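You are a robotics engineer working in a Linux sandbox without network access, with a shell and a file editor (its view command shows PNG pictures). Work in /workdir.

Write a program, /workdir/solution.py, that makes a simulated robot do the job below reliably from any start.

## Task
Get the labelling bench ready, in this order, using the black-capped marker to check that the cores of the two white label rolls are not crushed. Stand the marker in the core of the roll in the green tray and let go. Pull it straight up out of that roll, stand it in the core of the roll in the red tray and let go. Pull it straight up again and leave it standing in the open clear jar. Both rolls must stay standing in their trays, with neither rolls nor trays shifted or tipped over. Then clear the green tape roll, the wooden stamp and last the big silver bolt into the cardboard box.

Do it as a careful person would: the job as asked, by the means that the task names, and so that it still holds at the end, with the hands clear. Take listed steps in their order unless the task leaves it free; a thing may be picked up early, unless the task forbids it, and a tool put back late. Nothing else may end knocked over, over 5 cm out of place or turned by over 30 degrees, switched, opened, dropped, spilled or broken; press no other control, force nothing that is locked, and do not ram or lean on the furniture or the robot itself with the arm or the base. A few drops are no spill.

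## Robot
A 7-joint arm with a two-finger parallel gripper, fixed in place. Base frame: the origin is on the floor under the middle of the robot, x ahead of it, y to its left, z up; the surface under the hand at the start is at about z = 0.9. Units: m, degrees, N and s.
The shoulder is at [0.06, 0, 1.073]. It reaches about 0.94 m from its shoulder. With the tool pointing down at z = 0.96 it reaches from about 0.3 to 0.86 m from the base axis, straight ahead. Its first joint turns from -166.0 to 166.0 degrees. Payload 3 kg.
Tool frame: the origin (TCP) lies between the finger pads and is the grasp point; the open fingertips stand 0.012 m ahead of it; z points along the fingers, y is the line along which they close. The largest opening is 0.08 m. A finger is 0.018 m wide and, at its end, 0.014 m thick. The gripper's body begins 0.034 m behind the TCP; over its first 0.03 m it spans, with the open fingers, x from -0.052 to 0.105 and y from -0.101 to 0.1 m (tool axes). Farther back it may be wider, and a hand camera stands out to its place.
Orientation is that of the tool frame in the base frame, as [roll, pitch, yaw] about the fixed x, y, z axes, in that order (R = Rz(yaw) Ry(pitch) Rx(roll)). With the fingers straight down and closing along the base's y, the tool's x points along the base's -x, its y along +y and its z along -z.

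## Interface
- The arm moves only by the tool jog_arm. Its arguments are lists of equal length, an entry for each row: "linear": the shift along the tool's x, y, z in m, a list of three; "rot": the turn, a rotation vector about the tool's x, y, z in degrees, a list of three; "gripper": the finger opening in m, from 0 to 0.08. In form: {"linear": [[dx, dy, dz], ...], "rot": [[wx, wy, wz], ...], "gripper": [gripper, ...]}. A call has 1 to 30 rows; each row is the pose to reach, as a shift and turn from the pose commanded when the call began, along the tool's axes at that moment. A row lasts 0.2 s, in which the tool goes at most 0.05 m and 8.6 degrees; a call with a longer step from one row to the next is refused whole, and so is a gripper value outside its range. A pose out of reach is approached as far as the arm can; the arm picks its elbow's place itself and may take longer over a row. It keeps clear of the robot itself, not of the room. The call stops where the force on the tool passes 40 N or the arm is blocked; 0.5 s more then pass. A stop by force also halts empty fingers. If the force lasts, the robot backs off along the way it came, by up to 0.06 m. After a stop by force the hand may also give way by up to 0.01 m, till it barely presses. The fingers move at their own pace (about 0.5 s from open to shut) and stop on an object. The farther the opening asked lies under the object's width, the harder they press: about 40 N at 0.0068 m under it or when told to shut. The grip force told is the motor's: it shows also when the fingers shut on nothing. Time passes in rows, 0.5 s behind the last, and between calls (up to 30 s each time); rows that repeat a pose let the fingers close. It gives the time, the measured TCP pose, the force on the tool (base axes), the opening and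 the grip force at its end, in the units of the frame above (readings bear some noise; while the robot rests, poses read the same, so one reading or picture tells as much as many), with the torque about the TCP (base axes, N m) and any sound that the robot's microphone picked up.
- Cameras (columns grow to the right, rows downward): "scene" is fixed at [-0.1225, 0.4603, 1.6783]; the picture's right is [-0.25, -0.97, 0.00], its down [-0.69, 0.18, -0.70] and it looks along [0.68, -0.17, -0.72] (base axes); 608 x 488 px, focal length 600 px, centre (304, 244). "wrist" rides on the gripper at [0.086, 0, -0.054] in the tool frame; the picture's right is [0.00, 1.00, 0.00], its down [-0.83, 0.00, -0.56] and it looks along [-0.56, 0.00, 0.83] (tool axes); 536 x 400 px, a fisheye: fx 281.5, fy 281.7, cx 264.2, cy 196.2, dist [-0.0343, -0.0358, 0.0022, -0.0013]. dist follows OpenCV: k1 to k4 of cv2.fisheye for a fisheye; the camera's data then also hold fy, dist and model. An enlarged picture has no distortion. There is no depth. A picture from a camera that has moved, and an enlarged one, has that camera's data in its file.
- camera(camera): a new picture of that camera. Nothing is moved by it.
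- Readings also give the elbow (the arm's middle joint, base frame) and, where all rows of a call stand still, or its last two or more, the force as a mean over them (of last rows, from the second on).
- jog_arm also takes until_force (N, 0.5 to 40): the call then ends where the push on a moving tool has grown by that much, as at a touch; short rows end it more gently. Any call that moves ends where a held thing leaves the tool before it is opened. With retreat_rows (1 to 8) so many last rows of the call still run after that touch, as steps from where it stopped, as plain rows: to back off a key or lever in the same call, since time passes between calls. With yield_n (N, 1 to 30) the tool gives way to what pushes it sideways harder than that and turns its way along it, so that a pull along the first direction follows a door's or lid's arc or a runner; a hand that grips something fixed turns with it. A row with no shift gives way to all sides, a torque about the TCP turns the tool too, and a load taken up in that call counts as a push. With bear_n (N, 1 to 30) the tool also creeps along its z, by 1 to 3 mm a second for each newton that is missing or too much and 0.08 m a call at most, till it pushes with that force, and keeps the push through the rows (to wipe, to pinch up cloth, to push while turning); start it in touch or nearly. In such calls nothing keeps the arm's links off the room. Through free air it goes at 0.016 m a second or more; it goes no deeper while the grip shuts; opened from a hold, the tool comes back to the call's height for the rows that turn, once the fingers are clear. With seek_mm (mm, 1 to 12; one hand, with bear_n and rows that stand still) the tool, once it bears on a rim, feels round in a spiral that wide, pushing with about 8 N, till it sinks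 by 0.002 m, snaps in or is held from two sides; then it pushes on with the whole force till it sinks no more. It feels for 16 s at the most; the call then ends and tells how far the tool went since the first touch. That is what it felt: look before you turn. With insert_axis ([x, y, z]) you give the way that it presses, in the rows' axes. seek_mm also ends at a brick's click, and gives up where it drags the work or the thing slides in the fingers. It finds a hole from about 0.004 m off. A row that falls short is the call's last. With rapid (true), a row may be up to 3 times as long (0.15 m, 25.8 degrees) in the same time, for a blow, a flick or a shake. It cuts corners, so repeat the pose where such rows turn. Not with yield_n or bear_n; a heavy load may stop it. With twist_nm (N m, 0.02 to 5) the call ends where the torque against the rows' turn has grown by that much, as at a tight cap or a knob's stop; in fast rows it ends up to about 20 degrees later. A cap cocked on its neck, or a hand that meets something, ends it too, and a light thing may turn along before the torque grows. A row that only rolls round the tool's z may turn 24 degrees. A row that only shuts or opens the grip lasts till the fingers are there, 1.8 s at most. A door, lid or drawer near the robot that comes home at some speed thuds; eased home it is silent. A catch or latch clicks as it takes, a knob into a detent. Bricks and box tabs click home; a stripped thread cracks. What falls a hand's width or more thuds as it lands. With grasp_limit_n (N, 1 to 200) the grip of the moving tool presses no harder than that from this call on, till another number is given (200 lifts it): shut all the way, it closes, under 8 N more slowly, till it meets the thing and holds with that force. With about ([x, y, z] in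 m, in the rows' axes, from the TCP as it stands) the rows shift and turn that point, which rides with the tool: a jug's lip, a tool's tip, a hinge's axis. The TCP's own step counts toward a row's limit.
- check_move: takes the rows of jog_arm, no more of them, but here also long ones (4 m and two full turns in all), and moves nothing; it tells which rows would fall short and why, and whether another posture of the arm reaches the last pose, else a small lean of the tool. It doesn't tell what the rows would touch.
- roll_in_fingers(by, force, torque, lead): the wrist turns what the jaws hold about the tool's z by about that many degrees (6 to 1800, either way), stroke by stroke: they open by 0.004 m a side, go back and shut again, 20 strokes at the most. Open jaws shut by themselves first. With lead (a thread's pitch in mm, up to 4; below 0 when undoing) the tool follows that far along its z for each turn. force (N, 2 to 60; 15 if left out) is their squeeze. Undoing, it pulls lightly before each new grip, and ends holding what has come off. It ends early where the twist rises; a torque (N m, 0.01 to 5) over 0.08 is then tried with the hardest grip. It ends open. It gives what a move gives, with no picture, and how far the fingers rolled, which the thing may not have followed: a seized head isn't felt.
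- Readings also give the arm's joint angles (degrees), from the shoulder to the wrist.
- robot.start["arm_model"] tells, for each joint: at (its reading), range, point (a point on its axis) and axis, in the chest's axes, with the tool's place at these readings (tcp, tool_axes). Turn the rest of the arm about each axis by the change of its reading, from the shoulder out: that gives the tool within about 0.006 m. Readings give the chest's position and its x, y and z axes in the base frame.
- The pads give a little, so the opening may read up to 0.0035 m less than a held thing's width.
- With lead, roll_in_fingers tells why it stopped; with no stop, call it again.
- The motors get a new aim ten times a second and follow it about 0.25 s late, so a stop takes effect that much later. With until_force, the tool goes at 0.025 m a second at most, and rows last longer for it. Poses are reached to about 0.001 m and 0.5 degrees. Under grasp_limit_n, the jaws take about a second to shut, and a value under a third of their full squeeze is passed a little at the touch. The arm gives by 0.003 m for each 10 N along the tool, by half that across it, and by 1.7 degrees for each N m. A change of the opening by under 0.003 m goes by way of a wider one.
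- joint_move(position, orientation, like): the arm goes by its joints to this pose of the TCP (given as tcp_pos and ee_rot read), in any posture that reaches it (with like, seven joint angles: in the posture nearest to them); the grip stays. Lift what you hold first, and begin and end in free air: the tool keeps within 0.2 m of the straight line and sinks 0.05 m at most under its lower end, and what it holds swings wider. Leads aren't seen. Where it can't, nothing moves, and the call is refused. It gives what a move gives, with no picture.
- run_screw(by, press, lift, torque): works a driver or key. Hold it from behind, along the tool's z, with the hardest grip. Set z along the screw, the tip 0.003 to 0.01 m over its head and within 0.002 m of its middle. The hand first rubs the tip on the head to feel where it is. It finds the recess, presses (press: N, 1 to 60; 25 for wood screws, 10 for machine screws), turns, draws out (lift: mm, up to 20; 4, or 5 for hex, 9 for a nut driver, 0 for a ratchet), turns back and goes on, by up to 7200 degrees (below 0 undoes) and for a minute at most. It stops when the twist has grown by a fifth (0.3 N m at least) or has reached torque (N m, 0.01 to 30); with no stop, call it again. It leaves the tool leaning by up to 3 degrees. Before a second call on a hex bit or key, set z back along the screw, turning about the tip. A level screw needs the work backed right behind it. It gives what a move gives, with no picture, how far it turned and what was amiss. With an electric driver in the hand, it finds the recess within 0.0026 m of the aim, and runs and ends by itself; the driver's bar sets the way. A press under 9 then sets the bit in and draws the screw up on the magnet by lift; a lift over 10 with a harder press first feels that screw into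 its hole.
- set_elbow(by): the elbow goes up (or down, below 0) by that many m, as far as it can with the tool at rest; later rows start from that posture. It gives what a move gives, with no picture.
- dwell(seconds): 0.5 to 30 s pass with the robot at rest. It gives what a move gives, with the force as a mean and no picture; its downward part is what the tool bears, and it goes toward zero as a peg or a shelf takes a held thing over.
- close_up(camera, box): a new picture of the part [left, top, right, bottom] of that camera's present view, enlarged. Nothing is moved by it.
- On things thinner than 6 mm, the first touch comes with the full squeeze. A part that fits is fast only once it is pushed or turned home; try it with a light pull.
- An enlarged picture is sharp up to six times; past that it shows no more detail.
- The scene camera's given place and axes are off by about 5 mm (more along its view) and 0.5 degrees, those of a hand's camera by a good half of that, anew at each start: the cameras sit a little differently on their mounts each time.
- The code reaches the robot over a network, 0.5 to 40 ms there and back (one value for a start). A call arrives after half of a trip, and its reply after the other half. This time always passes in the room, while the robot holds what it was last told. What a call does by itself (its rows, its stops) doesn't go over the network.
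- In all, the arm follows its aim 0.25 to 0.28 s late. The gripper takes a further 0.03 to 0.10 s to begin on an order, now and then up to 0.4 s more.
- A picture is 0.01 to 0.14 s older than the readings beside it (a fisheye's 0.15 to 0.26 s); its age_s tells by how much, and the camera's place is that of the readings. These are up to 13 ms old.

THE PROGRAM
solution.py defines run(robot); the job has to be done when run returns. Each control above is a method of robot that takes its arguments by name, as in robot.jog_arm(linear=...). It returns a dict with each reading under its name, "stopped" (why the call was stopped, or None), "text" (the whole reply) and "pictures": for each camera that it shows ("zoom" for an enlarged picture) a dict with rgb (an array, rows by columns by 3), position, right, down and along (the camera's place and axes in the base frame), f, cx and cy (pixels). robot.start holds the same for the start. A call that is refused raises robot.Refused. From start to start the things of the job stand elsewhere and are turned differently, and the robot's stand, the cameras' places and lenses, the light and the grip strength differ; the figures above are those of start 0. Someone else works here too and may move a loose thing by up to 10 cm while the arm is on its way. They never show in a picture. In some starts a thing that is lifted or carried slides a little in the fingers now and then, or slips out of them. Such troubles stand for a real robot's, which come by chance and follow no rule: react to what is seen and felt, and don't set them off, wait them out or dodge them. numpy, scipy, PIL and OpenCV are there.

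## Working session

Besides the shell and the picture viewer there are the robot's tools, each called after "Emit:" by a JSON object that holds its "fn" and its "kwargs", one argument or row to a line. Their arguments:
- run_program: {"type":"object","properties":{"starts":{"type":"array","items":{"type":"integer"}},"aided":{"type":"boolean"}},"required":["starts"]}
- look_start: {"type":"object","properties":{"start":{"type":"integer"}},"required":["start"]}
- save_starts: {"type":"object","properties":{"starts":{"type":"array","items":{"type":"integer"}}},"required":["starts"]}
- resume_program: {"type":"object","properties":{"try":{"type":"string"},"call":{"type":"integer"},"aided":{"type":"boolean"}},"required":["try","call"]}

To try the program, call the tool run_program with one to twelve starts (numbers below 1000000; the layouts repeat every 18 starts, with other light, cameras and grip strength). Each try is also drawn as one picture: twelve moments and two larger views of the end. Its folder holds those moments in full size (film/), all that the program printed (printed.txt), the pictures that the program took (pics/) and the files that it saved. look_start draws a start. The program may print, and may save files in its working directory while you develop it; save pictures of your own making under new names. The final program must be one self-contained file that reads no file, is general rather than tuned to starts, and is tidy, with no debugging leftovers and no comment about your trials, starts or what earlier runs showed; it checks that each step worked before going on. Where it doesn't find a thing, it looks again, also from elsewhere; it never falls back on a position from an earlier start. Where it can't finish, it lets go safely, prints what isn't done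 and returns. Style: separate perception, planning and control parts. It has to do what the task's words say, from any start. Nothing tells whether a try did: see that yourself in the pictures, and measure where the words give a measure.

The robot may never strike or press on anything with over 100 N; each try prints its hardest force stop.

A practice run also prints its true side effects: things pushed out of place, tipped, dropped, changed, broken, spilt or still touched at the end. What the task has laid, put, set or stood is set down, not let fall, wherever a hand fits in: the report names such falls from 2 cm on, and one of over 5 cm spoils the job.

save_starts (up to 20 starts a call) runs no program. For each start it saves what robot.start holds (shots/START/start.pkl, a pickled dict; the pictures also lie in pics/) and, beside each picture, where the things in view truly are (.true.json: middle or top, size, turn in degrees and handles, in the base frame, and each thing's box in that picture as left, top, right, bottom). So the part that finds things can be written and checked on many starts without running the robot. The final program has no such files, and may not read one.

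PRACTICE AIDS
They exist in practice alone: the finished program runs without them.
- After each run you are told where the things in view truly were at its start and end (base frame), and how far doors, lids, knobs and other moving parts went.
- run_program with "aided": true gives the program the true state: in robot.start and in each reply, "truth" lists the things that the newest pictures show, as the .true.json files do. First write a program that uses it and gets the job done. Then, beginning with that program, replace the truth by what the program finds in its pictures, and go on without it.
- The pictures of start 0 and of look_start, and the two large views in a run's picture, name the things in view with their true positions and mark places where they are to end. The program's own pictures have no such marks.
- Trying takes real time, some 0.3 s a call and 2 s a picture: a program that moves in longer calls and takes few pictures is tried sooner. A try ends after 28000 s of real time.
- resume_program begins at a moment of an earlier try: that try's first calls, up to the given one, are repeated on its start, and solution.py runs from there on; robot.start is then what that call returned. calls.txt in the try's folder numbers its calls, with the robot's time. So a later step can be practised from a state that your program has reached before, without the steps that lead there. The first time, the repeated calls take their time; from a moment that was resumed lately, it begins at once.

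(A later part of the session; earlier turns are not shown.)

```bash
        raise Setback(f"the {name} does not stay in place")

    def come_down(self, pose, onto_bench=False):
        self.arm.move(pose.shifted(UP * 0.035), 0.02)
        self.arm.settle(pose.shifted(UP * 0.035))
        touched = self.arm.feel(pose.shifted(UP * 0.003 * onto_bench))
        if onto_bench and not touched:
            touched = self.arm.feel(pose.shifted(-UP * 0.004), 0.0007, 2)
        if touched and self.arm.pose.p[2] > pose.p[2] + 0.004:
            raise Setback("the fingers met something on their way down")
        if touched:
            self.arm.rise(0.001)

    def close_on(self, name, width):
        self.arm.grip()
        if abs(self.arm.width - width) > 0.007:
            raise Setback(f"the fingers closed to {self.arm.width:.3f} m, not on the {name}")
        thing = self.world.things.pop(name)
        self.held_name, self.held = name, Thing(thing.shape, self.arm.pose.inverse() @ thing.pose)
        self.taken_as = self.arm.pose.R

    def check_hold(self):
        if self.arm.width < EMPTY_WIDTH:
            raise Setback(f"the {self.held_name} has slipped out of the fingers")

    def let_go(self, opening):
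        self.world.things[self.held_name] = Thing(self.held.shape, self.arm.pose @ self.held.pose)
        self.held_name = self.held = None
        self.arm.set_fingers(min(opening, OPEN))

    def set_down(self, suits=lambda thing: True):
        """Sets the held thing down on open bench, in a place that suits."""
        world, opening = self.world, self.arm.width + 0.02
        obstacles = world.obstacles()
        for pose in layings(self.held, self.taken_as, self.arm.pose.p, world.bare, world.bench):
            if (obstacles.crowding(hand_boxes(pose.shifted(UP * 0.005), opening, self.held)) == 0
                    and suits(Thing(self.held.shape, pose @ self.held.pose))
                    and reachable(self.kinematics, obstacles, pose, HOVER)
                    and self.travel(pose.shifted(UP * 0.035))):
                self.arm.feel(pose.shifted(UP * 0.001), 0.002)
                self.check_hold()
                self.let_go(opening)
                self.arm.rise(HOVER)
                return
        raise Setback(f"there is no free place for the {self.held_name}")

    def back_off(self):
        """Takes stock after a setback and brings the hand up into free air."""
        if self.held and self.arm.width < EMPTY_WIDTH:
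            name = self.held_name
            self.let_go(0.01)
            self.lost.add(name)
            self.world.move(name, Pose(UP * (self.world.bench - self.world[name].top[:, 2].min())))
        elif not self.held and self.arm.opening == 0:
            self.arm.set_fingers(min(OPEN, self.arm.width + 0.014))
        below = self.world.bench + 0.2 - self.arm.pose.p[2]
        if below > 0:
            self.arm.feel(self.arm.pose.shifted(UP * min(below, 0.1)), 0.005, 10)


# ==================================================================================================
# The job: its steps
# ==================================================================================================

# The floor's and the rim's height, and the most that the marker can lean inside.
HOLDERS = {"green roll": (TRAY_FLOOR, ROLL_TOP, 0.2), "red roll": (TRAY_FLOOR, ROLL_TOP, 0.2),
           "jar": (JAR_FLOOR, JAR_TOP, 0.56)}
GRASPS = {"tape": tape_grasps, "stamp": stamp_grasps, "bolt": bolt_grasps}
LEAST_CHANGE = 120      # square millimetres of the box's inside that a new thing changes at least
TRIES = 7


class Job(Worker):
    def __init__(self, robot):
        super().__init__(robot)
        self.box_before = None          # the box's inside before the thing in hand went in
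        self.blocked_spots = []         # where the hand has met something in the box

    def steps(self):
        return ([("find the things on the bench", self.survey)]
                + [(f"stand the marker in the {name}", functools.partial(self.stand_marker, name))
                   for name in HOLDERS]
                + [(f"put the {name} in the box", functools.partial(self.put_in_box, name))
                   for name in GRASPS])

    def attempt(self, step):
        """Does a step, trying again after each setback; False if it could not be done."""
        for _ in range(TRIES):
            try:
                step()
                return True
            except Setback as setback:
                print("setback:", setback)
                with contextlib.suppress(Setback):
                    self.back_off()
        return False

    def finish(self):
        """Leaves the hand empty and clear of everything."""
        if self.held:
            self.set_down()
        self.back_off()
        self.arm.set_fingers(OPEN)

    # ---- the marker

    def foot(self, holder):
        return np.append(self.world[holder].pose.p[:2], self.world.bench + HOLDERS[holder][0])

    def see_marker_in(self, holder):
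        """Whether the marker stands in a holder; notes where it is if so."""
        _, rim, most_lean = HOLDERS[holder]
        for side in (0, 1.2):
            view = self.look_at(self.foot(holder) + UP * 0.09, 0.2, side, leans=(0, -12))
            marker = find_standing_marker(view, self.foot(holder), rim, most_lean)
            if marker:
                self.world.things["marker"], self.marker_in = marker, holder
                self.lost.discard("marker")
                return True
        self.lost.add("marker")
        self.marker_in = None
        return False

    def locate_marker(self):
        """Finds the marker again, in one of its holders or else on the bench."""
        last, self.marker_in = self.world.things.get("marker"), None
        nearby = [holder for holder in HOLDERS
                  if last is None or np.linalg.norm((last.middle - self.foot(holder))[:2]) < 0.08]
        if not any(self.see_marker_in(holder) for holder in nearby):
            self.find_again("marker")

    def take_lying_marker(self):
        def grasps(kind, marker=None):
            return self.grasps("marker", kind(marker or self.world["marker"], self.world.bench))

        def easy_to_take(marker):
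            return any(grasp.cost == 0 for grasp in self.grasps(
                "marker", marker_grasps_to_stand(marker, self.world.bench)[:1]))

        for _ in range(2):
            if self.pick("marker", lambda: grasps(marker_grasps_to_stand)):
                return
            if not self.pick("marker", lambda: grasps(marker_grasps_to_shift)):
                break
            self.set_down(easy_to_take)
        raise Setback("there is no free way to take hold of the marker")

    def pull_marker_out(self):
        holder = self.marker_in
        _, rim, most_lean = HOLDERS[holder]
        self.arm.set_fingers(OPEN)
        choices = marker_grasps_from_above(self.world["marker"], self.world[holder])
        for choice in choices:
            choice.cost += angle_between(choice.pose.R, self.arm.pose.R) / 2
        hover = self.travel_to_any((choice.pose.shifted(UP * 0.055) for choice in
                                    self.grasps("marker", choices, 0.12)), "the marker's cap")
        marker = find_standing_marker(self.look(), self.foot(holder), rim, most_lean)
        if marker is None:
            self.lost.add("marker")
            raise Setback(f"the marker is no longer in the {holder}")
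        self.world.things["marker"] = marker
        grasp = min(marker_grasps_from_above(marker, self.world[holder]),
                    key=lambda choice: angle_between(choice.pose.R, hover.R))
        self.come_down(grasp.pose)
        self.close_on("marker", grasp.width)
        self.lift_marker_out()

    def lift_marker_out(self):
        """Pulls the marker straight up, far enough for its tail to clear the rim after a slide."""
        holder = self.marker_in
        top = self.world.bench + HOLDERS[holder][1] + MARKER_LENGTH + 0.012
        if self.arm.feel(self.arm.pose.at_height(top), 0.005, 6):
            raise Setback(f"the marker did not come out of the {holder}")
        self.check_hold()
        self.marker_in = None

    def measure_held_marker(self):
        """Measures how the marker sits in the fingers; tells how far its tail has moved."""
        view = self.look()
        self.check_hold()
        axis = self.held.pose.R[:, 2]
        between_pads = Pose(self.held.pose.p * [1, 0, 1],
                            turn(swing(axis, unit(axis * [1, 0, 1]))) @ self.held.pose.R)
        pose = find_held_marker(view, between_pads)
        if pose is None:
            raise Setback("the marker cannot be made out in the fingers")
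        before, self.held = self.held, Thing(self.held.shape, pose)
        return np.linalg.norm(pose.p - before.pose.p)

    def bring_marker_to(self, holder):
        """Brings the marker upright beside a holder, and makes sure of the holder's place."""
        floor, rim, _ = HOLDERS[holder]
        rise = rim - floor + 0.04
        for _ in range(3):
            before = self.world[holder]
            stands = feasible(self.kinematics, self.world.obstacles(),
                              marker_stands(self.held, self.foot(holder), self.arm.pose), rise)
            self.travel_to_any((self.clear_of_things(stand.pose.shifted(
                UP * rise + stand.pose.R @ [0, side, -0.12] * [1, 1, 0]))
                for stand in stands for side in (-0.03, 0.03)), f"the {holder}")
            self.measure_held_marker()
            seen = self.world.search(holder, [self.look()], before.middle, 0.02)
            if seen and same_place(before, seen, 0.005):
                if self.arm.pose.R[2, 2] > -0.9:        # seen at a slant, so less exactly
                    self.world.things[holder] = before
                return
            self.remeasure(holder, 0.24)
        raise Setback(f"the {holder} does not stay in place")

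    def lower_marker_into(self, holder):
        floor, rim, _ = HOLDERS[holder]
        aimed_at = self.world[holder]

        def tail_at(height):
            foot = self.foot(holder) + UP * (height - floor)
            return marker_stands(self.held, foot, self.arm.pose)[0].pose

        if not self.travel(tail_at(rim + 0.03)):
            raise Setback(f"there is no free way to the {holder}")
        for _ in range(4):
            self.arm.settle(tail_at(rim + 0.015))
            if self.measure_held_marker() < 0.0012:
                break
        if not same_place(aimed_at, self.world[holder]):
            raise Setback(f"the {holder} has been moved")
        self.world.things[holder] = aimed_at
        self.arm.settle(tail_at(rim + 0.008))
        if self.arm.feel(tail_at(rim - 0.01), 0.0015, 2) or self.arm.feel(tail_at(floor + 0.025)):
            raise Setback(f"the marker met something on its way into the {holder}")
        self.arm.feel(tail_at(floor - 0.008), 0.002, 2)
        self.check_hold()

    def stand_marker(self, holder):
        if "marker" in self.lost:
            self.locate_marker()
        if self.marker_in == holder:
            return
        if self.held and self.marker_in:
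            self.lift_marker_out()
        elif self.marker_in:
            self.pull_marker_out()
        elif not self.held:
            self.take_lying_marker()
        self.measure_held_marker()
        self.bring_marker_to(holder)
        self.lower_marker_into(holder)
        self.let_go(0.05)
        self.marker_in = holder
        self.arm.rise(0.055)
        self.arm.set_fingers(OPEN)
        if not self.see_marker_in(holder):
            raise Setback(f"the marker is not seen standing in the {holder}")

    # ---- the box

    def placements(self, name, held, taken_as, width):
        world, obstacles, out_of_reach = self.world, self.world.obstacles([name]), []
        for choice in box_placements(held, np.arcsin(taken_as[2, 0]), width + 0.008, world["box"],
                                     [world[other] for other in world.boxed], obstacles,
                                     tilt_cost=15 if name == "stamp" else 2, keep_room=name == "tape"):
            if any(np.linalg.norm(choice.pose.p[:2] - spot) < 0.015 for spot in self.blocked_spots):
                continue
            if sum(np.allclose(choice.pose.R, R) for R in out_of_reach) >= 3:
                continue
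            if reachable(self.kinematics, obstacles, choice.pose, 0.12 - choice.fall):
                yield choice
            else:
                out_of_reach.append(choice.pose.R)

    def grasps_for_box(self, name):
        """Grasps on a thing, ranked also by how well they let the hand leave it in the box."""
        thing, ranked, known = self.world[name], [], {}
        for grasp in self.grasps(name, GRASPS[name](thing, self.world.bench), 0.11):
            held = Thing(thing.shape, grasp.pose.inverse() @ thing.pose)
            corners = held.pose.apply(thing.shape.corners)
            kind = tuple(np.round(np.append(corners.min(0), corners.max(0)) / 0.005))
            if kind not in known:
                if ranked and len(known) >= (6 if name == "stamp" else 2):
                    break
                known[kind] = next(self.placements(name, held, grasp.pose.R, grasp.width), None)
            if known[kind]:
                ranked.append((grasp.cost + known[kind].cost, grasp))
        return [grasp for _, grasp in sorted(ranked, key=lambda entry: entry[0])]

    def look_into_box(self):
        self.arm.set_fingers(OPEN)
        return box_pattern(self.remeasure("box", 0.22), self.world["box"])

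    def arrived_in_box(self, name, noted):
        """Whether the box shows something new; if so, notes the thing as being in it."""
        pattern = self.look_into_box()
        if changed_area(self.box_before, pattern) < LEAST_CHANGE:
            return False
        self.world.things[name] = noted
        self.world.boxed.append(name)
        self.lost.discard(name)
        self.box_before, self.blocked_spots = pattern, []
        return True

    def carry_over_box(self, name):
        """Carries the held thing to above its place in the box, and tells that place."""
        for _ in range(3):
            choices = self.placements(name, self.held, self.taken_as, self.arm.width)
            choice = next((choice for choice in itertools.islice(choices, 12)
                           if self.travel(choice.pose.shifted(UP * (0.115 - choice.fall)))), None)
            if choice is None:
                raise Setback(f"there is no free way into the box for the {name}")
            self.check_hold()
            before = self.world["box"]
            self.measure("box", self.look())
            if same_place(before, self.world["box"], 0.008):
                return replace(choice, pose=displacement(before, self.world["box"]) @ choice.pose)
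        raise Setback("the box does not stay in place")

    def lower_into_box(self, name, place):
        self.arm.settle(place.pose.shifted(UP * (0.105 - place.fall)))
        if not self.arm.feel(place.pose.shifted(UP * 0.008)):
            self.arm.feel(place.pose.shifted(-UP * 0.004 * (place.fall < 0.002)), 0.001, 2)
        self.check_hold()
        fall = place.fall + self.arm.pose.p[2] - place.pose.p[2]
        if fall > 0.06:
            self.blocked_spots.append(place.pose.p[:2])
            raise Setback(f"the {name} met something on its way into the box")
        self.let_go(place.opening)
        self.world.move(name, Pose(-UP * fall))
        self.lost.add(name)
        self.arm.rise(0.075)

    def put_in_box(self, name):
        world = self.world
        if self.box_before is None:
            self.box_before = self.look_into_box()
        if name in self.lost and name in world.things:
            noted = world[name]
            by_box = np.linalg.norm((noted.middle - world["box"].middle)[:2]) < 0.2
            if not self.find_nearby(name) and by_box and self.arrived_in_box(name, noted):
                return
        if not self.held and not self.pick(name, lambda: self.grasps_for_box(name)):
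            raise Setback(f"there is no free way to take hold of the {name}")
        self.lower_into_box(name, self.carry_over_box(name))
        if not self.arrived_in_box(name, world[name]):
            raise Setback(f"the {name} is not seen in the box")


def run(robot):
    job = Job(robot)
    steps = job.steps()
    while steps and job.attempt(steps[0][1]):
        print("done:", steps.pop(0)[0])
    job.attempt(job.finish)
    for words, _ in steps:
        print("NOT done:", words)
E
python3 - <<'E'
p='/workdir/src/a_geometry.py'; s=open(p).read()
s=s.replace("from dataclasses import dataclass","from dataclasses import dataclass, replace"); open(p,'w').write(s)
p='/workdir/dev/hooks.py'; s=open(p).read()
s=s.replace("_wrap(Job,'close_on',lambda s,r,n:","_wrap(Job,'close_on',lambda s,r,n,*a:")
s=s.replace("_wrap(Job,'find_again',before=lambda s,n,*a:_log('FIND AGAIN',n))","""_wrap(Job,'find_again',before=lambda s,n,*a:_log('FIND AGAIN',n))
_wrap(Job,'find_nearby',lambda s,r,n:_log('NEARBY',r,_err(n,s.world.things.get(n)),s.world.things[n].pose.R[:,2].round(2) if r else '',_TR.get(_TN[n],{}).get('tilt')))
_wrap(Job,'carry_over_box',lambda s,r,n:_log('place',n,round(r.fall,4),round(r.cost,1)))
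_ca=changed_area
def changed_area(*a):
    r=_ca(*a); _log('changed',r); return r
_tk=World.track
def _track(s,*a,**k):
    b=dict(s.things); _tk(s,*a,**k)
    for n in b:
        d=np.linalg.norm(b[n].middle-s.things[n].middle)
        if d>0.004 and n not in s.boxed: _log('TRACKED',f'{d*1e3:.0f}mm',_err(n,s.things[n]))
World.track=_track""")
open(p,'w').write(s)
E
./build.sh; cd dev; python3 - <<'E'
from rv import *
for run in ('008_start0','008_start3'):
    d,V=load_run('../runs/'+run); w,k=world_of(d,V)
    j=Job.__new__(Job); j.world=w; j.kinematics=k; j.blocked_spots=[]
    for n in GRASPS:
        t=time.time(); g=j.grasps_for_box(n); print(n,len(g),round(time.time()-t,1),g[0].cost,g[0].pose.p.round(3),np.degrees(np.arcsin(g[0].pose.R[2,0])).round())
    if run[-1]=='3':
        vs=[v for v in V if v.n in(192,195)]; del w.things['stamp']; t=time.time()
        for sh in [SHAPES['stamp']]+FALLEN['stamp']:
            th=find_on_bench(vs,sh,w.bench,np.array([.74,.3,.9]),.25,w.others('stamp')); print(th and (th.middle,th.match,th.pose.R[:,2]),time.time()-t)
        w.search('stamp',vs,np.array([.74,.3,.9]),.25,True); t=time.time(); g=j.grasps_for_box('stamp'); print(len(g),time.time()-t,[(round(x.cost,1),x.width) for x in g[:5]])
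E
```

```text
tape 8 1.5 0.0 [0.591 0.307 0.917] 0.0
stamp 8 2.3 0.1882362239094727 [0.793 0.226 0.959] 0.0
bolt 10 1.3 0.9333333333333333 [0.675 0.413 0.915] -10.0
tape 31 3.9 0.0 [0.663 0.104 0.918] 0.0
stamp 6 3.5 2.5638738598073463 [0.694 0.532 0.96 ] -19.0
bolt 11 3.3 0.6 [0.561 0.227 0.916] 10.0
(array([0.78806014, 0.38611615, 0.94028272]), np.float64(0.6714028047451056), array([0., 0., 1.])) 1.4982376098632812
(array([0.80364389, 0.3918552 , 0.91689835]), np.float64(0.568144590467904), array([ 0.95185876, -0.30454379,  0.0348995 ])) 3.7011497020721436
(array([0.80393899, 0.38491613, 0.92472502]), np.float64(0.8298121801429515), array([ 0.95100842,  0.0095643 , -0.30901699])) 5.688932418823242
0 0.7825698852539062 []
```

Emit:
{"fn": "run_program", "kwargs": {
  "starts": [1,2,4,5,6,7],
  "aided": true
}}

```text
start 1: the program ran to its end; ended at 419 s after 242 calls; force stops 0; side effects: none; picture: runs/009_start1/film.png
truly, at the start (base frame, m): marker pen middle [0.452, -0.099, 0.909], turned -38.0 degrees; pass tray middle [0.6, -0.13, 0.914], turned 180.0 degrees; table stand middle [-1.69, -0.784, 0.37], turned 180.0 degrees; reject tray middle [0.6, 0.01, 0.914], turned 180.0 degrees; sample jar middle [0.565, 0.096, 0.941], turned 180.0 degrees; insulating tape middle [0.587, -0.385, 0.909], turned 179.0 degrees; cardboard box middle [0.443, -0.384, 0.944], turned -16.0 degrees; rubber stamp middle [0.733, -0.381, 0.939], turned 52.0 degrees; bolt middle [0.694, -0.252, 0.909], turned 165.0 degrees; label roll middle [0.6, -0.13, 0.933], turned 180.0 degrees; label roll middle [0.6, 0.01, 0.933], turned 180.0 degrees; cable tie middle [0.445, -0.553, 0.902], turned -90.0 degrees; cable tie middle [0.466, -0.553, 0.902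], turned -87.0 degrees; cable tie middle [0.487, -0.553, 0.902], turned -84.0 degrees
truly, at the end (base frame, m): marker pen middle [0.567, 0.095, 0.971], turned 37.0 degrees; pass tray middle [0.6, -0.13, 0.914], turned 180.0 degrees; table stand middle [-1.69, -0.784, 0.37], turned 180.0 degrees; reject tray middle [0.6, 0.01, 0.914], turned 180.0 degrees; sample jar middle [0.565, 0.096, 0.941], turned 180.0 degrees; insulating tape middle [0.467, -0.39, 0.913], turned -69.0 degrees; cardboard box middle [0.443, -0.384, 0.944], turned -16.0 degrees; rubber stamp middle [0.415, -0.377, 0.943], turned 82.0 degrees; bolt middle [0.462, -0.402, 0.926], turned 31.0 degrees; label roll middle [0.6, -0.13, 0.933], turned 180.0 degrees; label roll middle [0.6, 0.01, 0.933], turned 180.0 degrees; cable tie middle [0.445, -0.553, 0.902], turned -90.0 degrees; cable tie middle [0.466, -0.553, 0.902], turned -87.0 degrees; cable tie middle [0.487, -0.553, 0.902], turned -84.0 degrees
truly, parts that move: print button slides from 0 (shut) to 2 (open) mm: -0 at the start, -0 to -0 on the way, -0 at the end; printer lid turns from 0 (shut) to 105 (open) degrees: -0 at the start, -0 to -0 on the way, -0 at the end; top left fixings cabinet drawer slides from 0 (shut) to 125 (open) mm: 0 at the start, 0 to 0 on the way, 0 at the end; top middle fixings cabinet drawer slides from 0 (shut) to 125 (open) mm: 0 at the start, 0 to 0 on the way, 0 at the end; top right fixings cabinet drawer slides from 0 (shut) to 125 (open) mm: 0 at the start, 0 to 0 on the way, 0 at the end; middle middle fixings cabinet drawer slides from 0 (shut) to 125 (open) mm: 0 at the start, 0 to 0 on the way, 0 at the end; middle left fixings cabinet drawer slides from 0 (shut) to 125 (open) mm: 0 at the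 start, 0 to 0 on the way, 0 at the end; bottom left fixings cabinet drawer slides from 0 (shut) to 125 (open) mm: 0 at the start, 0 to 0 on the way, 0 at the end

start 2: the program ran to its end; ended at 702 s after 269 calls; force stops 0; side effects: none; picture: runs/009_start2/film.png
truly, at the start (base frame, m): marker pen middle [0.453, 0.412, 0.909], turned 137.0 degrees; pass tray middle [0.552, 0.438, 0.914], turned -135.0 degrees; table stand middle [-0.605, -1.644, 0.37], turned -135.0 degrees; reject tray middle [0.453, 0.537, 0.914], turned -135.0 degrees; sample jar middle [0.366, 0.574, 0.941], turned -135.0 degrees; insulating tape middle [0.547, 0.171, 0.909], turned -142.0 degrees; cardboard box middle [0.88, 0.18, 0.944], turned -92.0 degrees; rubber stamp middle [0.644, 0.245, 0.939], turned -95.0 degrees; bolt middle [0.711, 0.164, 0.909], turned -44.0 degrees; label roll middle [0.552, 0.438, 0.933], turned -135.0 degrees; label roll middle [0.453, 0.537, 0.933], turned -135.0 degrees; ink pad middle [0.17, 0.622, 0.908], turned -135.0 degrees; print button middle [0.37, 0.684, 0.976], slid to -0.0 (shut 0.0, open 0.002)
truly, at the end (base frame, m): marker pen middle [0.367, 0.571, 0.971], turned 18.0 degrees; pass tray middle [0.552, 0.438, 0.914], turned -135.0 degrees; table stand middle [-0.605, -1.644, 0.37], turned -135.0 degrees; reject tray middle [0.453, 0.537, 0.914], turned -135.0 degrees; sample jar middle [0.367, 0.574, 0.941], turned -135.0 degrees; insulating tape middle [0.888, 0.2, 0.913], turned 19.0 degrees; cardboard box middle [0.88, 0.18, 0.944], turned -92.0 degrees; rubber stamp middle [0.902, 0.138, 0.95], turned -126.0 degrees; bolt middle [0.711, 0.164, 0.909], turned -44.0 degrees; label roll middle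 [0.552, 0.438, 0.933], turned -135.0 degrees; label roll middle [0.453, 0.537, 0.933], turned -135.0 degrees; cable tie middle [0.771, 0.06, 0.902], turned -39.0 degrees; cable tie middle [0.756, 0.045, 0.902], turned -42.0 degrees; cable tie middle [0.741, 0.03, 0.902], turned -45.0 degrees; top middle fixings cabinet drawer middle [0.969, 0.46, 1.132], slid to 0.0 (shut 0.0, open 0.125); middle middle fixings cabinet drawer middle [0.969, 0.46, 1.035], slid to 0.0 (shut 0.0, open 0.125)
truly, parts that move: print button slides from 0 (shut) to 2 (open) mm: -0 at the start, -0 to -0 on the way, -0 at the end; top middle fixings cabinet drawer slides from 0 (shut) to 125 (open) mm: 0 at the start, 0 to 0 on the way, 0 at the end; top left fixings cabinet drawer slides from 0 (shut) to 125 (open) mm: 0 at the start, 0 to 0 on the way, 0 at the end; printer lid turns from 0 (shut) to 105 (open) degrees: -0 at the start, -0 to -0 on the way, -0 at the end; middle left fixings cabinet drawer slides from 0 (shut) to 125 (open) mm: 0 at the start, 0 to 0 on the way, 0 at the end; bottom left fixings cabinet drawer slides from 0 (shut) to 125 (open) mm: 0 at the start, 0 to 0 on the way, 0 at the end; middle middle fixings cabinet drawer slides from 0 (shut) to 125 (open) mm: 0 at the start, 0 to 0 on the way, 0 at the end; top right fixings cabinet drawer slides from 0 (shut) to 125 (open) mm: 0 at the start, 0 to 0 on the way, 0 at the end
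NOT done: put the bolt in the box

start 4: the program ran to its end; ended at 419 s after 239 calls; force stops 0; side effects: none; picture: runs/009_start4/film.png
truly, at the start (base frame, m): marker pen middle [0.31, 0.489, 0.909], turned 112.0 degrees; pass tray middle [0.233, 0.615, 0.914], turned -135.0 degrees; table stand middle [-0.923, -1.467, 0.37], turned -135.0 degrees; reject tray middle [0.134, 0.714, 0.914], turned -135.0 degrees; sample jar middle [0.048, 0.751, 0.941], turned -135.0 degrees; insulating tape middle [0.406, 0.402, 0.909], turned 5.0 degrees; cardboard box middle [0.513, 0.299, 0.944], turned 128.0 degrees; rubber stamp middle [0.484, 0.608, 0.939], turned 58.0 degrees; bolt middle [0.192, 0.391, 0.909], turned -36.0 degrees; label roll middle [0.233, 0.615, 0.933], turned -135.0 degrees; label roll middle [0.134, 0.714, 0.933], turned -135.0 degrees
truly, at the end (base frame, m): marker pen middle [0.182, 0.667, 0.967], turned 89.0 degrees; pass tray middle [0.233, 0.615, 0.914], turned -135.0 degrees; table stand middle [-0.923, -1.467, 0.37], turned -135.0 degrees; reject tray middle [0.134, 0.714, 0.914], turned -135.0 degrees; sample jar middle [0.048, 0.751, 0.941], turned -135.0 degrees; cardboard box middle [0.513, 0.299, 0.944], turned 128.0 degrees; rubber stamp middle [0.484, 0.608, 0.939], turned 58.0 degrees; bolt middle [0.192, 0.391, 0.909], turned -36.0 degrees; label roll middle [0.233, 0.615, 0.933], turned -135.0 degrees; label roll middle [0.134, 0.714, 0.933], turned -135.0 degrees; jar lid middle [0.268, 0.762, 0.907], turned 49.0 degrees; print button middle [0.051, 0.861, 0.976], slid to -0.0 (shut 0.0, open 0.002); printer lid middle [0.086, 0.939, 0.98], turned to -0.0 degrees (shut 0.0, open 105.0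); label printer middle [0.053, 0.905, 0.937], turned -45.0 degrees; shop rag middle [0.351, 0.869, 0.9]; top left fixings cabinet drawer middle [0.559, 0.728, 1.132], slid to 0.0 (shut 0.0, open 0.125)
truly, parts that move: top left fixings cabinet drawer slides from 0 (shut) to 125 (open) mm: 0 at the start, 0 to 0 on the way, 0 at the end; top middle fixings cabinet drawer slides from 0 (shut) to 125 (open) mm: 0 at the start, 0 to 0 on the way, 0 at the end; top right fixings cabinet drawer slides from 0 (shut) to 125 (open) mm: 0 at the start, 0 to 0 on the way, 0 at the end; middle middle fixings cabinet drawer slides from 0 (shut) to 125 (open) mm: 0 at the start, 0 to 0 on the way, 0 at the end; middle right fixings cabinet drawer slides from 0 (shut) to 125 (open) mm: 0 at the start, 0 to 0 on the way, 0 at the end; print button slides from 0 (shut) to 2 (open) mm: -0 at the start, -0 to -0 on the way, -0 at the end; printer lid turns from 0 (shut) to 105 (open) degrees: -0 at the start, -0 to -0 on the way, -0 at the end; middle left fixings cabinet drawer slides from 0 (shut) to 125 (open) mm: 0 at the start, 0 to 0 on the way, 0 at the end
NOT done: stand the marker in the jar
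NOT done: put the tape in the box
NOT done: put the stamp in the box
NOT done: put the bolt in the box

start 5: the program ran to its end; ended at 432 s after 243 calls; force stops 0; side effects: none; picture: runs/009_start5/film.png
truly, at the start (base frame, m): marker pen middle [0.454, -0.11, 0.909], turned 12.0 degrees; pass tray middle [0.65, -0.08, 0.914], turned -180.0 degrees; table stand middle [-1.64, -0.735, 0.37], turned -180.0 degrees; reject tray middle [0.65, 0.06, 0.914], turned -180.0 degrees; sample jar middle [0.454, 0.106, 0.941], turned 1.0 degrees; insulating tape middle [0.691, -0.203, 0.909], turned 75.0 degrees; cardboard box middle [0.532, -0.331, 0.944], turned -20.0 degrees; rubber stamp middle [0.667, -0.492, 0.939], turned 118.0 degrees; bolt middle [0.519, -0.041, 0.909], turned 96.0 degrees; label roll middle [0.65, -0.08, 0.933], turned -180.0 degrees; label roll middle [0.65, 0.06, 0.933], turned -180.0 degrees; cable tie middle [0.495, -0.503, 0.902], turned -90.0 degrees; cable tie middle [0.516, -0.503, 0.902], turned -87.0 degrees; cable tie middle [0.537, -0.503, 0.902], turned -84.0 degrees
truly, at the end (base frame, m): marker pen middle [0.454, 0.103, 0.971], turned 17.0 degrees; pass tray middle [0.65, -0.08, 0.914], turned 180.0 degrees; table stand middle [-1.64, -0.735, 0.37], turned -180.0 degrees; reject tray middle [0.65, 0.06, 0.914], turned -180.0 degrees; sample jar middle [0.454, 0.106, 0.941], turned 1.0 degrees; insulating tape middle [0.514, -0.322, 0.913], turned -132.0 degrees; cardboard box middle [0.532, -0.331, 0.944], turned -20.0 degrees; rubber stamp middle [0.565, -0.343, 0.943], turned -122.0 degrees; bolt middle [0.507, -0.322, 0.932], turned -120.0 degrees; label roll middle [0.65, -0.08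, 0.933], turned 180.0 degrees; label roll middle [0.65, 0.06, 0.933], turned -180.0 degrees; cable tie middle [0.537, -0.503, 0.902], turned -84.0 degrees; cable tie middle [0.516, -0.503, 0.902], turned -87.0 degrees; cable tie middle [0.495, -0.503, 0.902], turned -90.0 degrees; middle middle fixings cabinet drawer middle [0.96, -0.36, 1.035], slid to 0.0 (shut 0.0, open 0.125); middle left fixings cabinet drawer middle [0.96, -0.231, 1.035], slid to 0.0 (shut 0.0, open 0.125)
truly, parts that move: print button slides from 0 (shut) to 2 (open) mm: -0 at the start, -0 to -0 on the way, -0 at the end; printer lid turns from 0 (shut) to 105 (open) degrees: -0 at the start, -0 to -0 on the way, -0 at the end; top middle fixings cabinet drawer slides from 0 (shut) to 125 (open) mm: 0 at the start, 0 to 0 on the way, 0 at the end; top left fixings cabinet drawer slides from 0 (shut) to 125 (open) mm: 0 at the start, 0 to 0 on the way, 0 at the end; top right fixings cabinet drawer slides from 0 (shut) to 125 (open) mm: 0 at the start, 0 to 0 on the way, 0 at the end; middle middle fixings cabinet drawer slides from 0 (shut) to 125 (open) mm: 0 at the start, 0 to 0 on the way, 0 at the end; middle left fixings cabinet drawer slides from 0 (shut) to 125 (open) mm: 0 at the start, 0 to 0 on the way, 0 at the end; bottom left fixings cabinet drawer slides from 0 (shut) to 125 (open) mm: 0 at the start, 0 to 0 on the way, 0 at the end

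start 6: the program ran to its end; ended at 421 s after 233 calls; force stops 0; side effects: none; picture: runs/009_start6/film.png
truly, at the start (base frame, m): marker pen middle [0.407, 0.223, 0.909], turned -60.0 degrees; pass tray middle [0.552, 0.368, 0.914], turned -135.0 degrees; table stand middle [-0.605, -1.715, 0.37], turned -135.0 degrees; reject tray middle [0.453, 0.467, 0.914], turned -135.0 degrees; sample jar middle [0.366, 0.503, 0.941], turned -135.0 degrees; insulating tape middle [0.444, 0.305, 0.909], turned 14.0 degrees; cardboard box middle [0.853, 0.151, 0.944], turned 20.0 degrees; rubber stamp middle [0.785, 0.338, 0.939], turned 172.0 degrees; bolt middle [0.681, 0.214, 0.909], turned -112.0 degrees; label roll middle [0.552, 0.368, 0.933], turned -135.0 degrees; label roll middle [0.453, 0.467, 0.933], turned -135.0 degrees; print button middle [0.37, 0.613, 0.976], slid to -0.0 (shut 0.0, open 0.002); ink pad middle [0.17, 0.552, 0.908], turned -135.0 degrees; label printer middle [0.371, 0.657, 0.937], turned -45.0 degrees; printer lid middle [0.404, 0.691, 0.98], turned to -0.0 degrees (shut 0.0, open 105.0); lot card middle [0.074, 0.682, 0.9], turned -43.0 degrees
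truly, at the end (base frame, m): marker pen middle [0.367, 0.503, 0.971], turned 62.0 degrees; pass tray middle [0.552, 0.368, 0.914], turned -135.0 degrees; table stand middle [-0.605, -1.715, 0.37], turned -135.0 degrees; reject tray middle [0.453, 0.467, 0.914], turned -135.0 degrees; sample jar middle [0.366, 0.503, 0.941], turned -135.0 degrees; insulating tape middle [0.838, 0.142, 0.913], turned 147.0 degrees; cardboard box middle [0.853, 0.151, 0.944], turned 20.0 degrees; rubber stamp middle [0.84, 0.147, 0.962], turned 173.0 degrees; bolt middle [0.681, 0.214, 0.909], turned -112.0 degrees; label roll middle [0.552, 0.368, 0.933], turned -135.0 degrees; label roll middle [0.453, 0.467, 0.933], turned -135.0 degrees; cable tie middle [0.771, -0.011, 0.902], turned -39.0 degrees; cable tie middle [0.756, -0.026, 0.902], turned -42.0 degrees; cable tie middle [0.741, -0.041, 0.902], turned -45.0 degrees; top left fixings cabinet drawer middle [0.877, 0.48, 1.132], slid to 0.0 (shut 0.0, open 0.125); middle left fixings cabinet drawer middle [0.877, 0.48, 1.035], slid to 0.0 (shut 0.0, open 0.125)
truly, parts that move: print button slides from 0 (shut) to 2 (open) mm: -0 at the start, -0 to -0 on the way, -0 at the end; printer lid turns from 0 (shut) to 105 (open) degrees: -0 at the start, -0 to -0 on the way, -0 at the end; top middle fixings cabinet drawer slides from 0 (shut) to 125 (open) mm: 0 at the start, 0 to 0 on the way, 0 at the end; top left fixings cabinet drawer slides from 0 (shut) to 125 (open) mm: 0 at the start, 0 to 0 on the way, 0 at the end; top right fixings cabinet drawer slides from 0 (shut) to 125 (open) mm: 0 at the start, 0 to 0 on the way, 0 at the end; middle middle fixings cabinet drawer slides from 0 (shut) to 125 (open) mm: 0 at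 the start, 0 to 0 on the way, 0 at the end; middle left fixings cabinet drawer slides from 0 (shut) to 125 (open) mm: 0 at the start, 0 to 0 on the way, 0 at the end; bottom left fixings cabinet drawer slides from 0 (shut) to 125 (open) mm: 0 at the start, 0 to 0 on the way, 0 at the end
NOT done: put the bolt in the box

start 7: the program ran to its end; ended at 357 s after 200 calls; force stops 0; side effects: none; picture: runs/009_start7/film.png
truly, at the start (base frame, m): marker pen middle [0.439, 0.363, 0.909], turned -146.0 degrees; pass tray middle [0.551, 0.439, 0.914], turned -135.0 degrees; table stand middle [-0.604, -1.644, 0.37], turned -135.0 degrees; reject tray middle [0.452, 0.537, 0.914], turned -135.0 degrees; sample jar middle [0.249, 0.477, 0.941], turned 154.0 degrees; insulating tape middle [0.816, 0.416, 0.909], turned -69.0 degrees; cardboard box middle [0.855, 0.122, 0.944], turned 29.0 degrees; rubber stamp middle [0.648, 0.147, 0.939], turned 120.0 degrees; bolt middle [0.428, 0.248, 0.909], turned 21.0 degrees; label roll middle [0.551, 0.439, 0.933], turned -135.0 degrees; label roll middle [0.452, 0.537, 0.933], turned -135.0 degrees
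truly, at the end (base frame, m): marker pen middle [0.307, 0.422, 0.967], turned 8.0 degrees; pass tray middle [0.551, 0.439, 0.914], turned -135.0 degrees; table stand middle [-0.604, -1.644, 0.37], turned -135.0 degrees; reject tray middle [0.452, 0.537, 0.914], turned -135.0 degrees; sample jar middle [0.249, 0.477, 0.941], turned 154.0 degrees; insulating tape middle [0.816, 0.416, 0.909], turned -69.0 degrees; cardboard box middle [0.855, 0.122, 0.944], turned 29.0 degrees; rubber stamp middle [0.648, 0.147, 0.939], turned 120.0 degrees; bolt middle [0.428, 0.248, 0.909], turned 21.0 degrees; label roll middle [0.551, 0.439, 0.933], turned -135.0 degrees; label roll middle [0.452, 0.537, 0.933], turned -135.0 degrees; print button middle [0.369, 0.684, 0.976], slid to -0.0 (shut 0.0, open 0.002); ink pad middle [0.169, 0.622, 0.908], turned -135.0 degrees; label printer middle [0.371, 0.728, 0.937], turned -45.0 degrees; printer lid middle [0.404, 0.762, 0.98], turned to -0.0 degrees (shut 0.0, open 105.0); jar lid middle [0.587, 0.586, 0.907], turned 49.0 degrees
truly, parts that move: print button slides from 0 (shut) to 2 (open) mm: -0 at the start, -0 to -0 on the way, -0 at the end; top middle fixings cabinet drawer slides from 0 (shut) to 125 (open) mm: 0 at the start, 0 to 0 on the way, 0 at the end; top left fixings cabinet drawer slides from 0 (shut) to 125 (open) mm: 0 at the start, 0 to 0 on the way, 0 at the end; printer lid turns from 0 (shut) to 105 (open) degrees: -0 at the start, -0 to -0 on the way, -0 at the end; middle left fixings cabinet drawer slides from 0 (shut) to 125 (open) mm: 0 at the start, 0 to 0 on the way, 0 at the end; bottom left fixings cabinet drawer slides from 0 (shut) to 125 (open) mm: 0 at the start, 0 to 0 on the way, 0 at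 the end
NOT done: stand the marker in the jar
NOT done: put the tape in the box
NOT done: put the stamp in the box
NOT done: put the bolt in the box
```

```bash
cd /workdir; cat > dev/sum.sh <<'E'
#!/bin/bash
# notable lines of run logs
for r in "$@"; do echo "== $r"; grep -v 'held moved [0-3]\.\|done: \(find\|stand\|put\)\|as much as was asked\|measure \|see in .* True\|\] survey\|holding\|let go\|\] place\|TRUTH moved marker pen \[.*, 0.97[0-9]\] \[.*, 0.97[0-9]\]\|TRUTH.*, 0.9[3-6][0-9]\] \[' $r/log.txt | cut -c1-${W:-150}; grep 'NOT done' $r/log.txt; done
E
chmod +x dev/sum.sh; dev/sum.sh runs/009_*
```

```text
== runs/009_start1
[43 123s] held moved 5.5 [76.5  1.3 66.5] [-0.778  0.01  -0.628] marker:0.6,1.9,5.2 m0.61 1
[160 282s] TRUTH moved insulating tape [0.587, -0.385, 0.909] [0.585, -0.385, 0.91] 176.0 0
[171 308s] TRUTH moved insulating tape [0.466, -0.392, 0.95] [0.467, -0.39, 0.913] -69.0 0
[176 315s] changed 5334
[207 365s] changed 5969
[240 417s] changed 1012
real 420s cpu 79s
== runs/009_start2
[47 138s] TRUTH moved marker pen [0.382, 0.339, 0.911] [0.382, 0.34, 0.909] -44.0 0
[185 338s] TRUTH moved insulating tape [0.547, 0.171, 0.909] [0.545, 0.17, 0.91] -147.0 0
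[203 372s] changed 3510
[233 446s] changed 2511
[237 450s] SETBACK there is no free way to take hold of the bolt
[242 487s] SETBACK there is no free way to take hold of the bolt
[247 523s] SETBACK there is no free way to take hold of the bolt
[252 559s] SETBACK there is no free way to take hold of the bolt
[257 595s] SETBACK there is no free way to take hold of the bolt
[262 632s] SETBACK there is no free way to take hold of the bolt
[267 668s] SETBACK there is no free way to take hold of the bolt
real 1527s cpu 1078s
[269 702s] NOT done: put the bolt in the box
== runs/009_start4
[68 161s] SETBACK the green roll does not stay in place
[95 201s] SETBACK the green roll does not stay in place
[109 222s] held moved 7.4 [77.7 -0.3 60.4] [-0.868  0.003 -0.496] marker:-1.0,0.9,1.0 m0.89 92
[122 252s] SETBACK the green roll does not stay in place
[125 255s] held moved 7.4 [75.   0.2 67.1] [-0.822  0.003 -0.57 ] marker:-1.1,-1.6,0.5 m0.96 49
[149 293s] SETBACK the green roll does not stay in place
[186 345s] held moved 4.2 [  0.5   0.5 111.8] [ 0.002 -0.    -1.   ] marker:-1.5,0.3,1.5 m0.98 89
[222 392s] SETBACK there is no free way to the jar
[224 394s] SETBACK there is no free way to the jar
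[226 397s] SETBACK there is no free way to the jar
[228 400s] SETBACK there is no free way to the jar
[230 402s] SETBACK there is no free way to the jar
[232 405s] SETBACK there is no free way to the jar
[234 407s] SETBACK there is no free way to the jar
real 498s cpu 102s
[239 419s] NOT done: stand the marker in the jar
[239 419s] NOT done: put the tape in the box
[239 419s] NOT done: put the stamp in the box
[239 419s] NOT done: put the bolt in the box
== runs/009_start5
[161 279s] TRUTH moved insulating tape [0.691, -0.203, 0.909] [0.693, -0.202, 0.91] 77.0 0
[177 309s] changed 3898
[208 371s] changed 1880
[241 429s] changed 1188
real 415s cpu 82s
== runs/009_start6
[150 285s] TRUTH moved insulating tape [0.444, 0.305, 0.909] [0.446, 0.304, 0.91] 11.0 0
[166 319s] changed 3816
[197 368s] changed 2925
[201 374s] SETBACK there is no free way to take hold of the bolt
[206 381s] SETBACK there is no free way to take hold of the bolt
[211 388s] SETBACK there is no free way to take hold of the bolt
[216 395s] SETBACK there is no free way to take hold of the bolt
[221 402s] SETBACK there is no free way to take hold of the bolt
[226 409s] SETBACK there is no free way to take hold of the bolt
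[231 416s] SETBACK there is no free way to take hold of the bolt
real 418s cpu 87s
[233 421s] NOT done: put the bolt in the box
== runs/009_start7
[35 117s] TRUTH moved marker pen [0.439, 0.363, 0.909] [0.476, 0.314, 0.91] -143.0 56
[42 127s] SETBACK the fingers closed to 0.000 m, not on the marker
[49 145s] TRACKED 59mm marker:0.3,0.0,-0.2 m0.87
[153 303s] SETBACK there is no free way to the jar
[160 310s] SETBACK there is no free way to the jar
[167 318s] SETBACK there is no free way to the jar
[174 325s] SETBACK there is no free way to the jar
[181 332s] SETBACK there is no free way to the jar
[188 338s] SETBACK there is no free way to the jar
[195 345s] SETBACK there is no free way to the jar
real 417s cpu 91s
[200 357s] NOT done: stand the marker in the jar
[200 357s] NOT done: put the tape in the box
[200 357s] NOT done: put the stamp in the box
[200 357s] NOT done: put the bolt in the box
```

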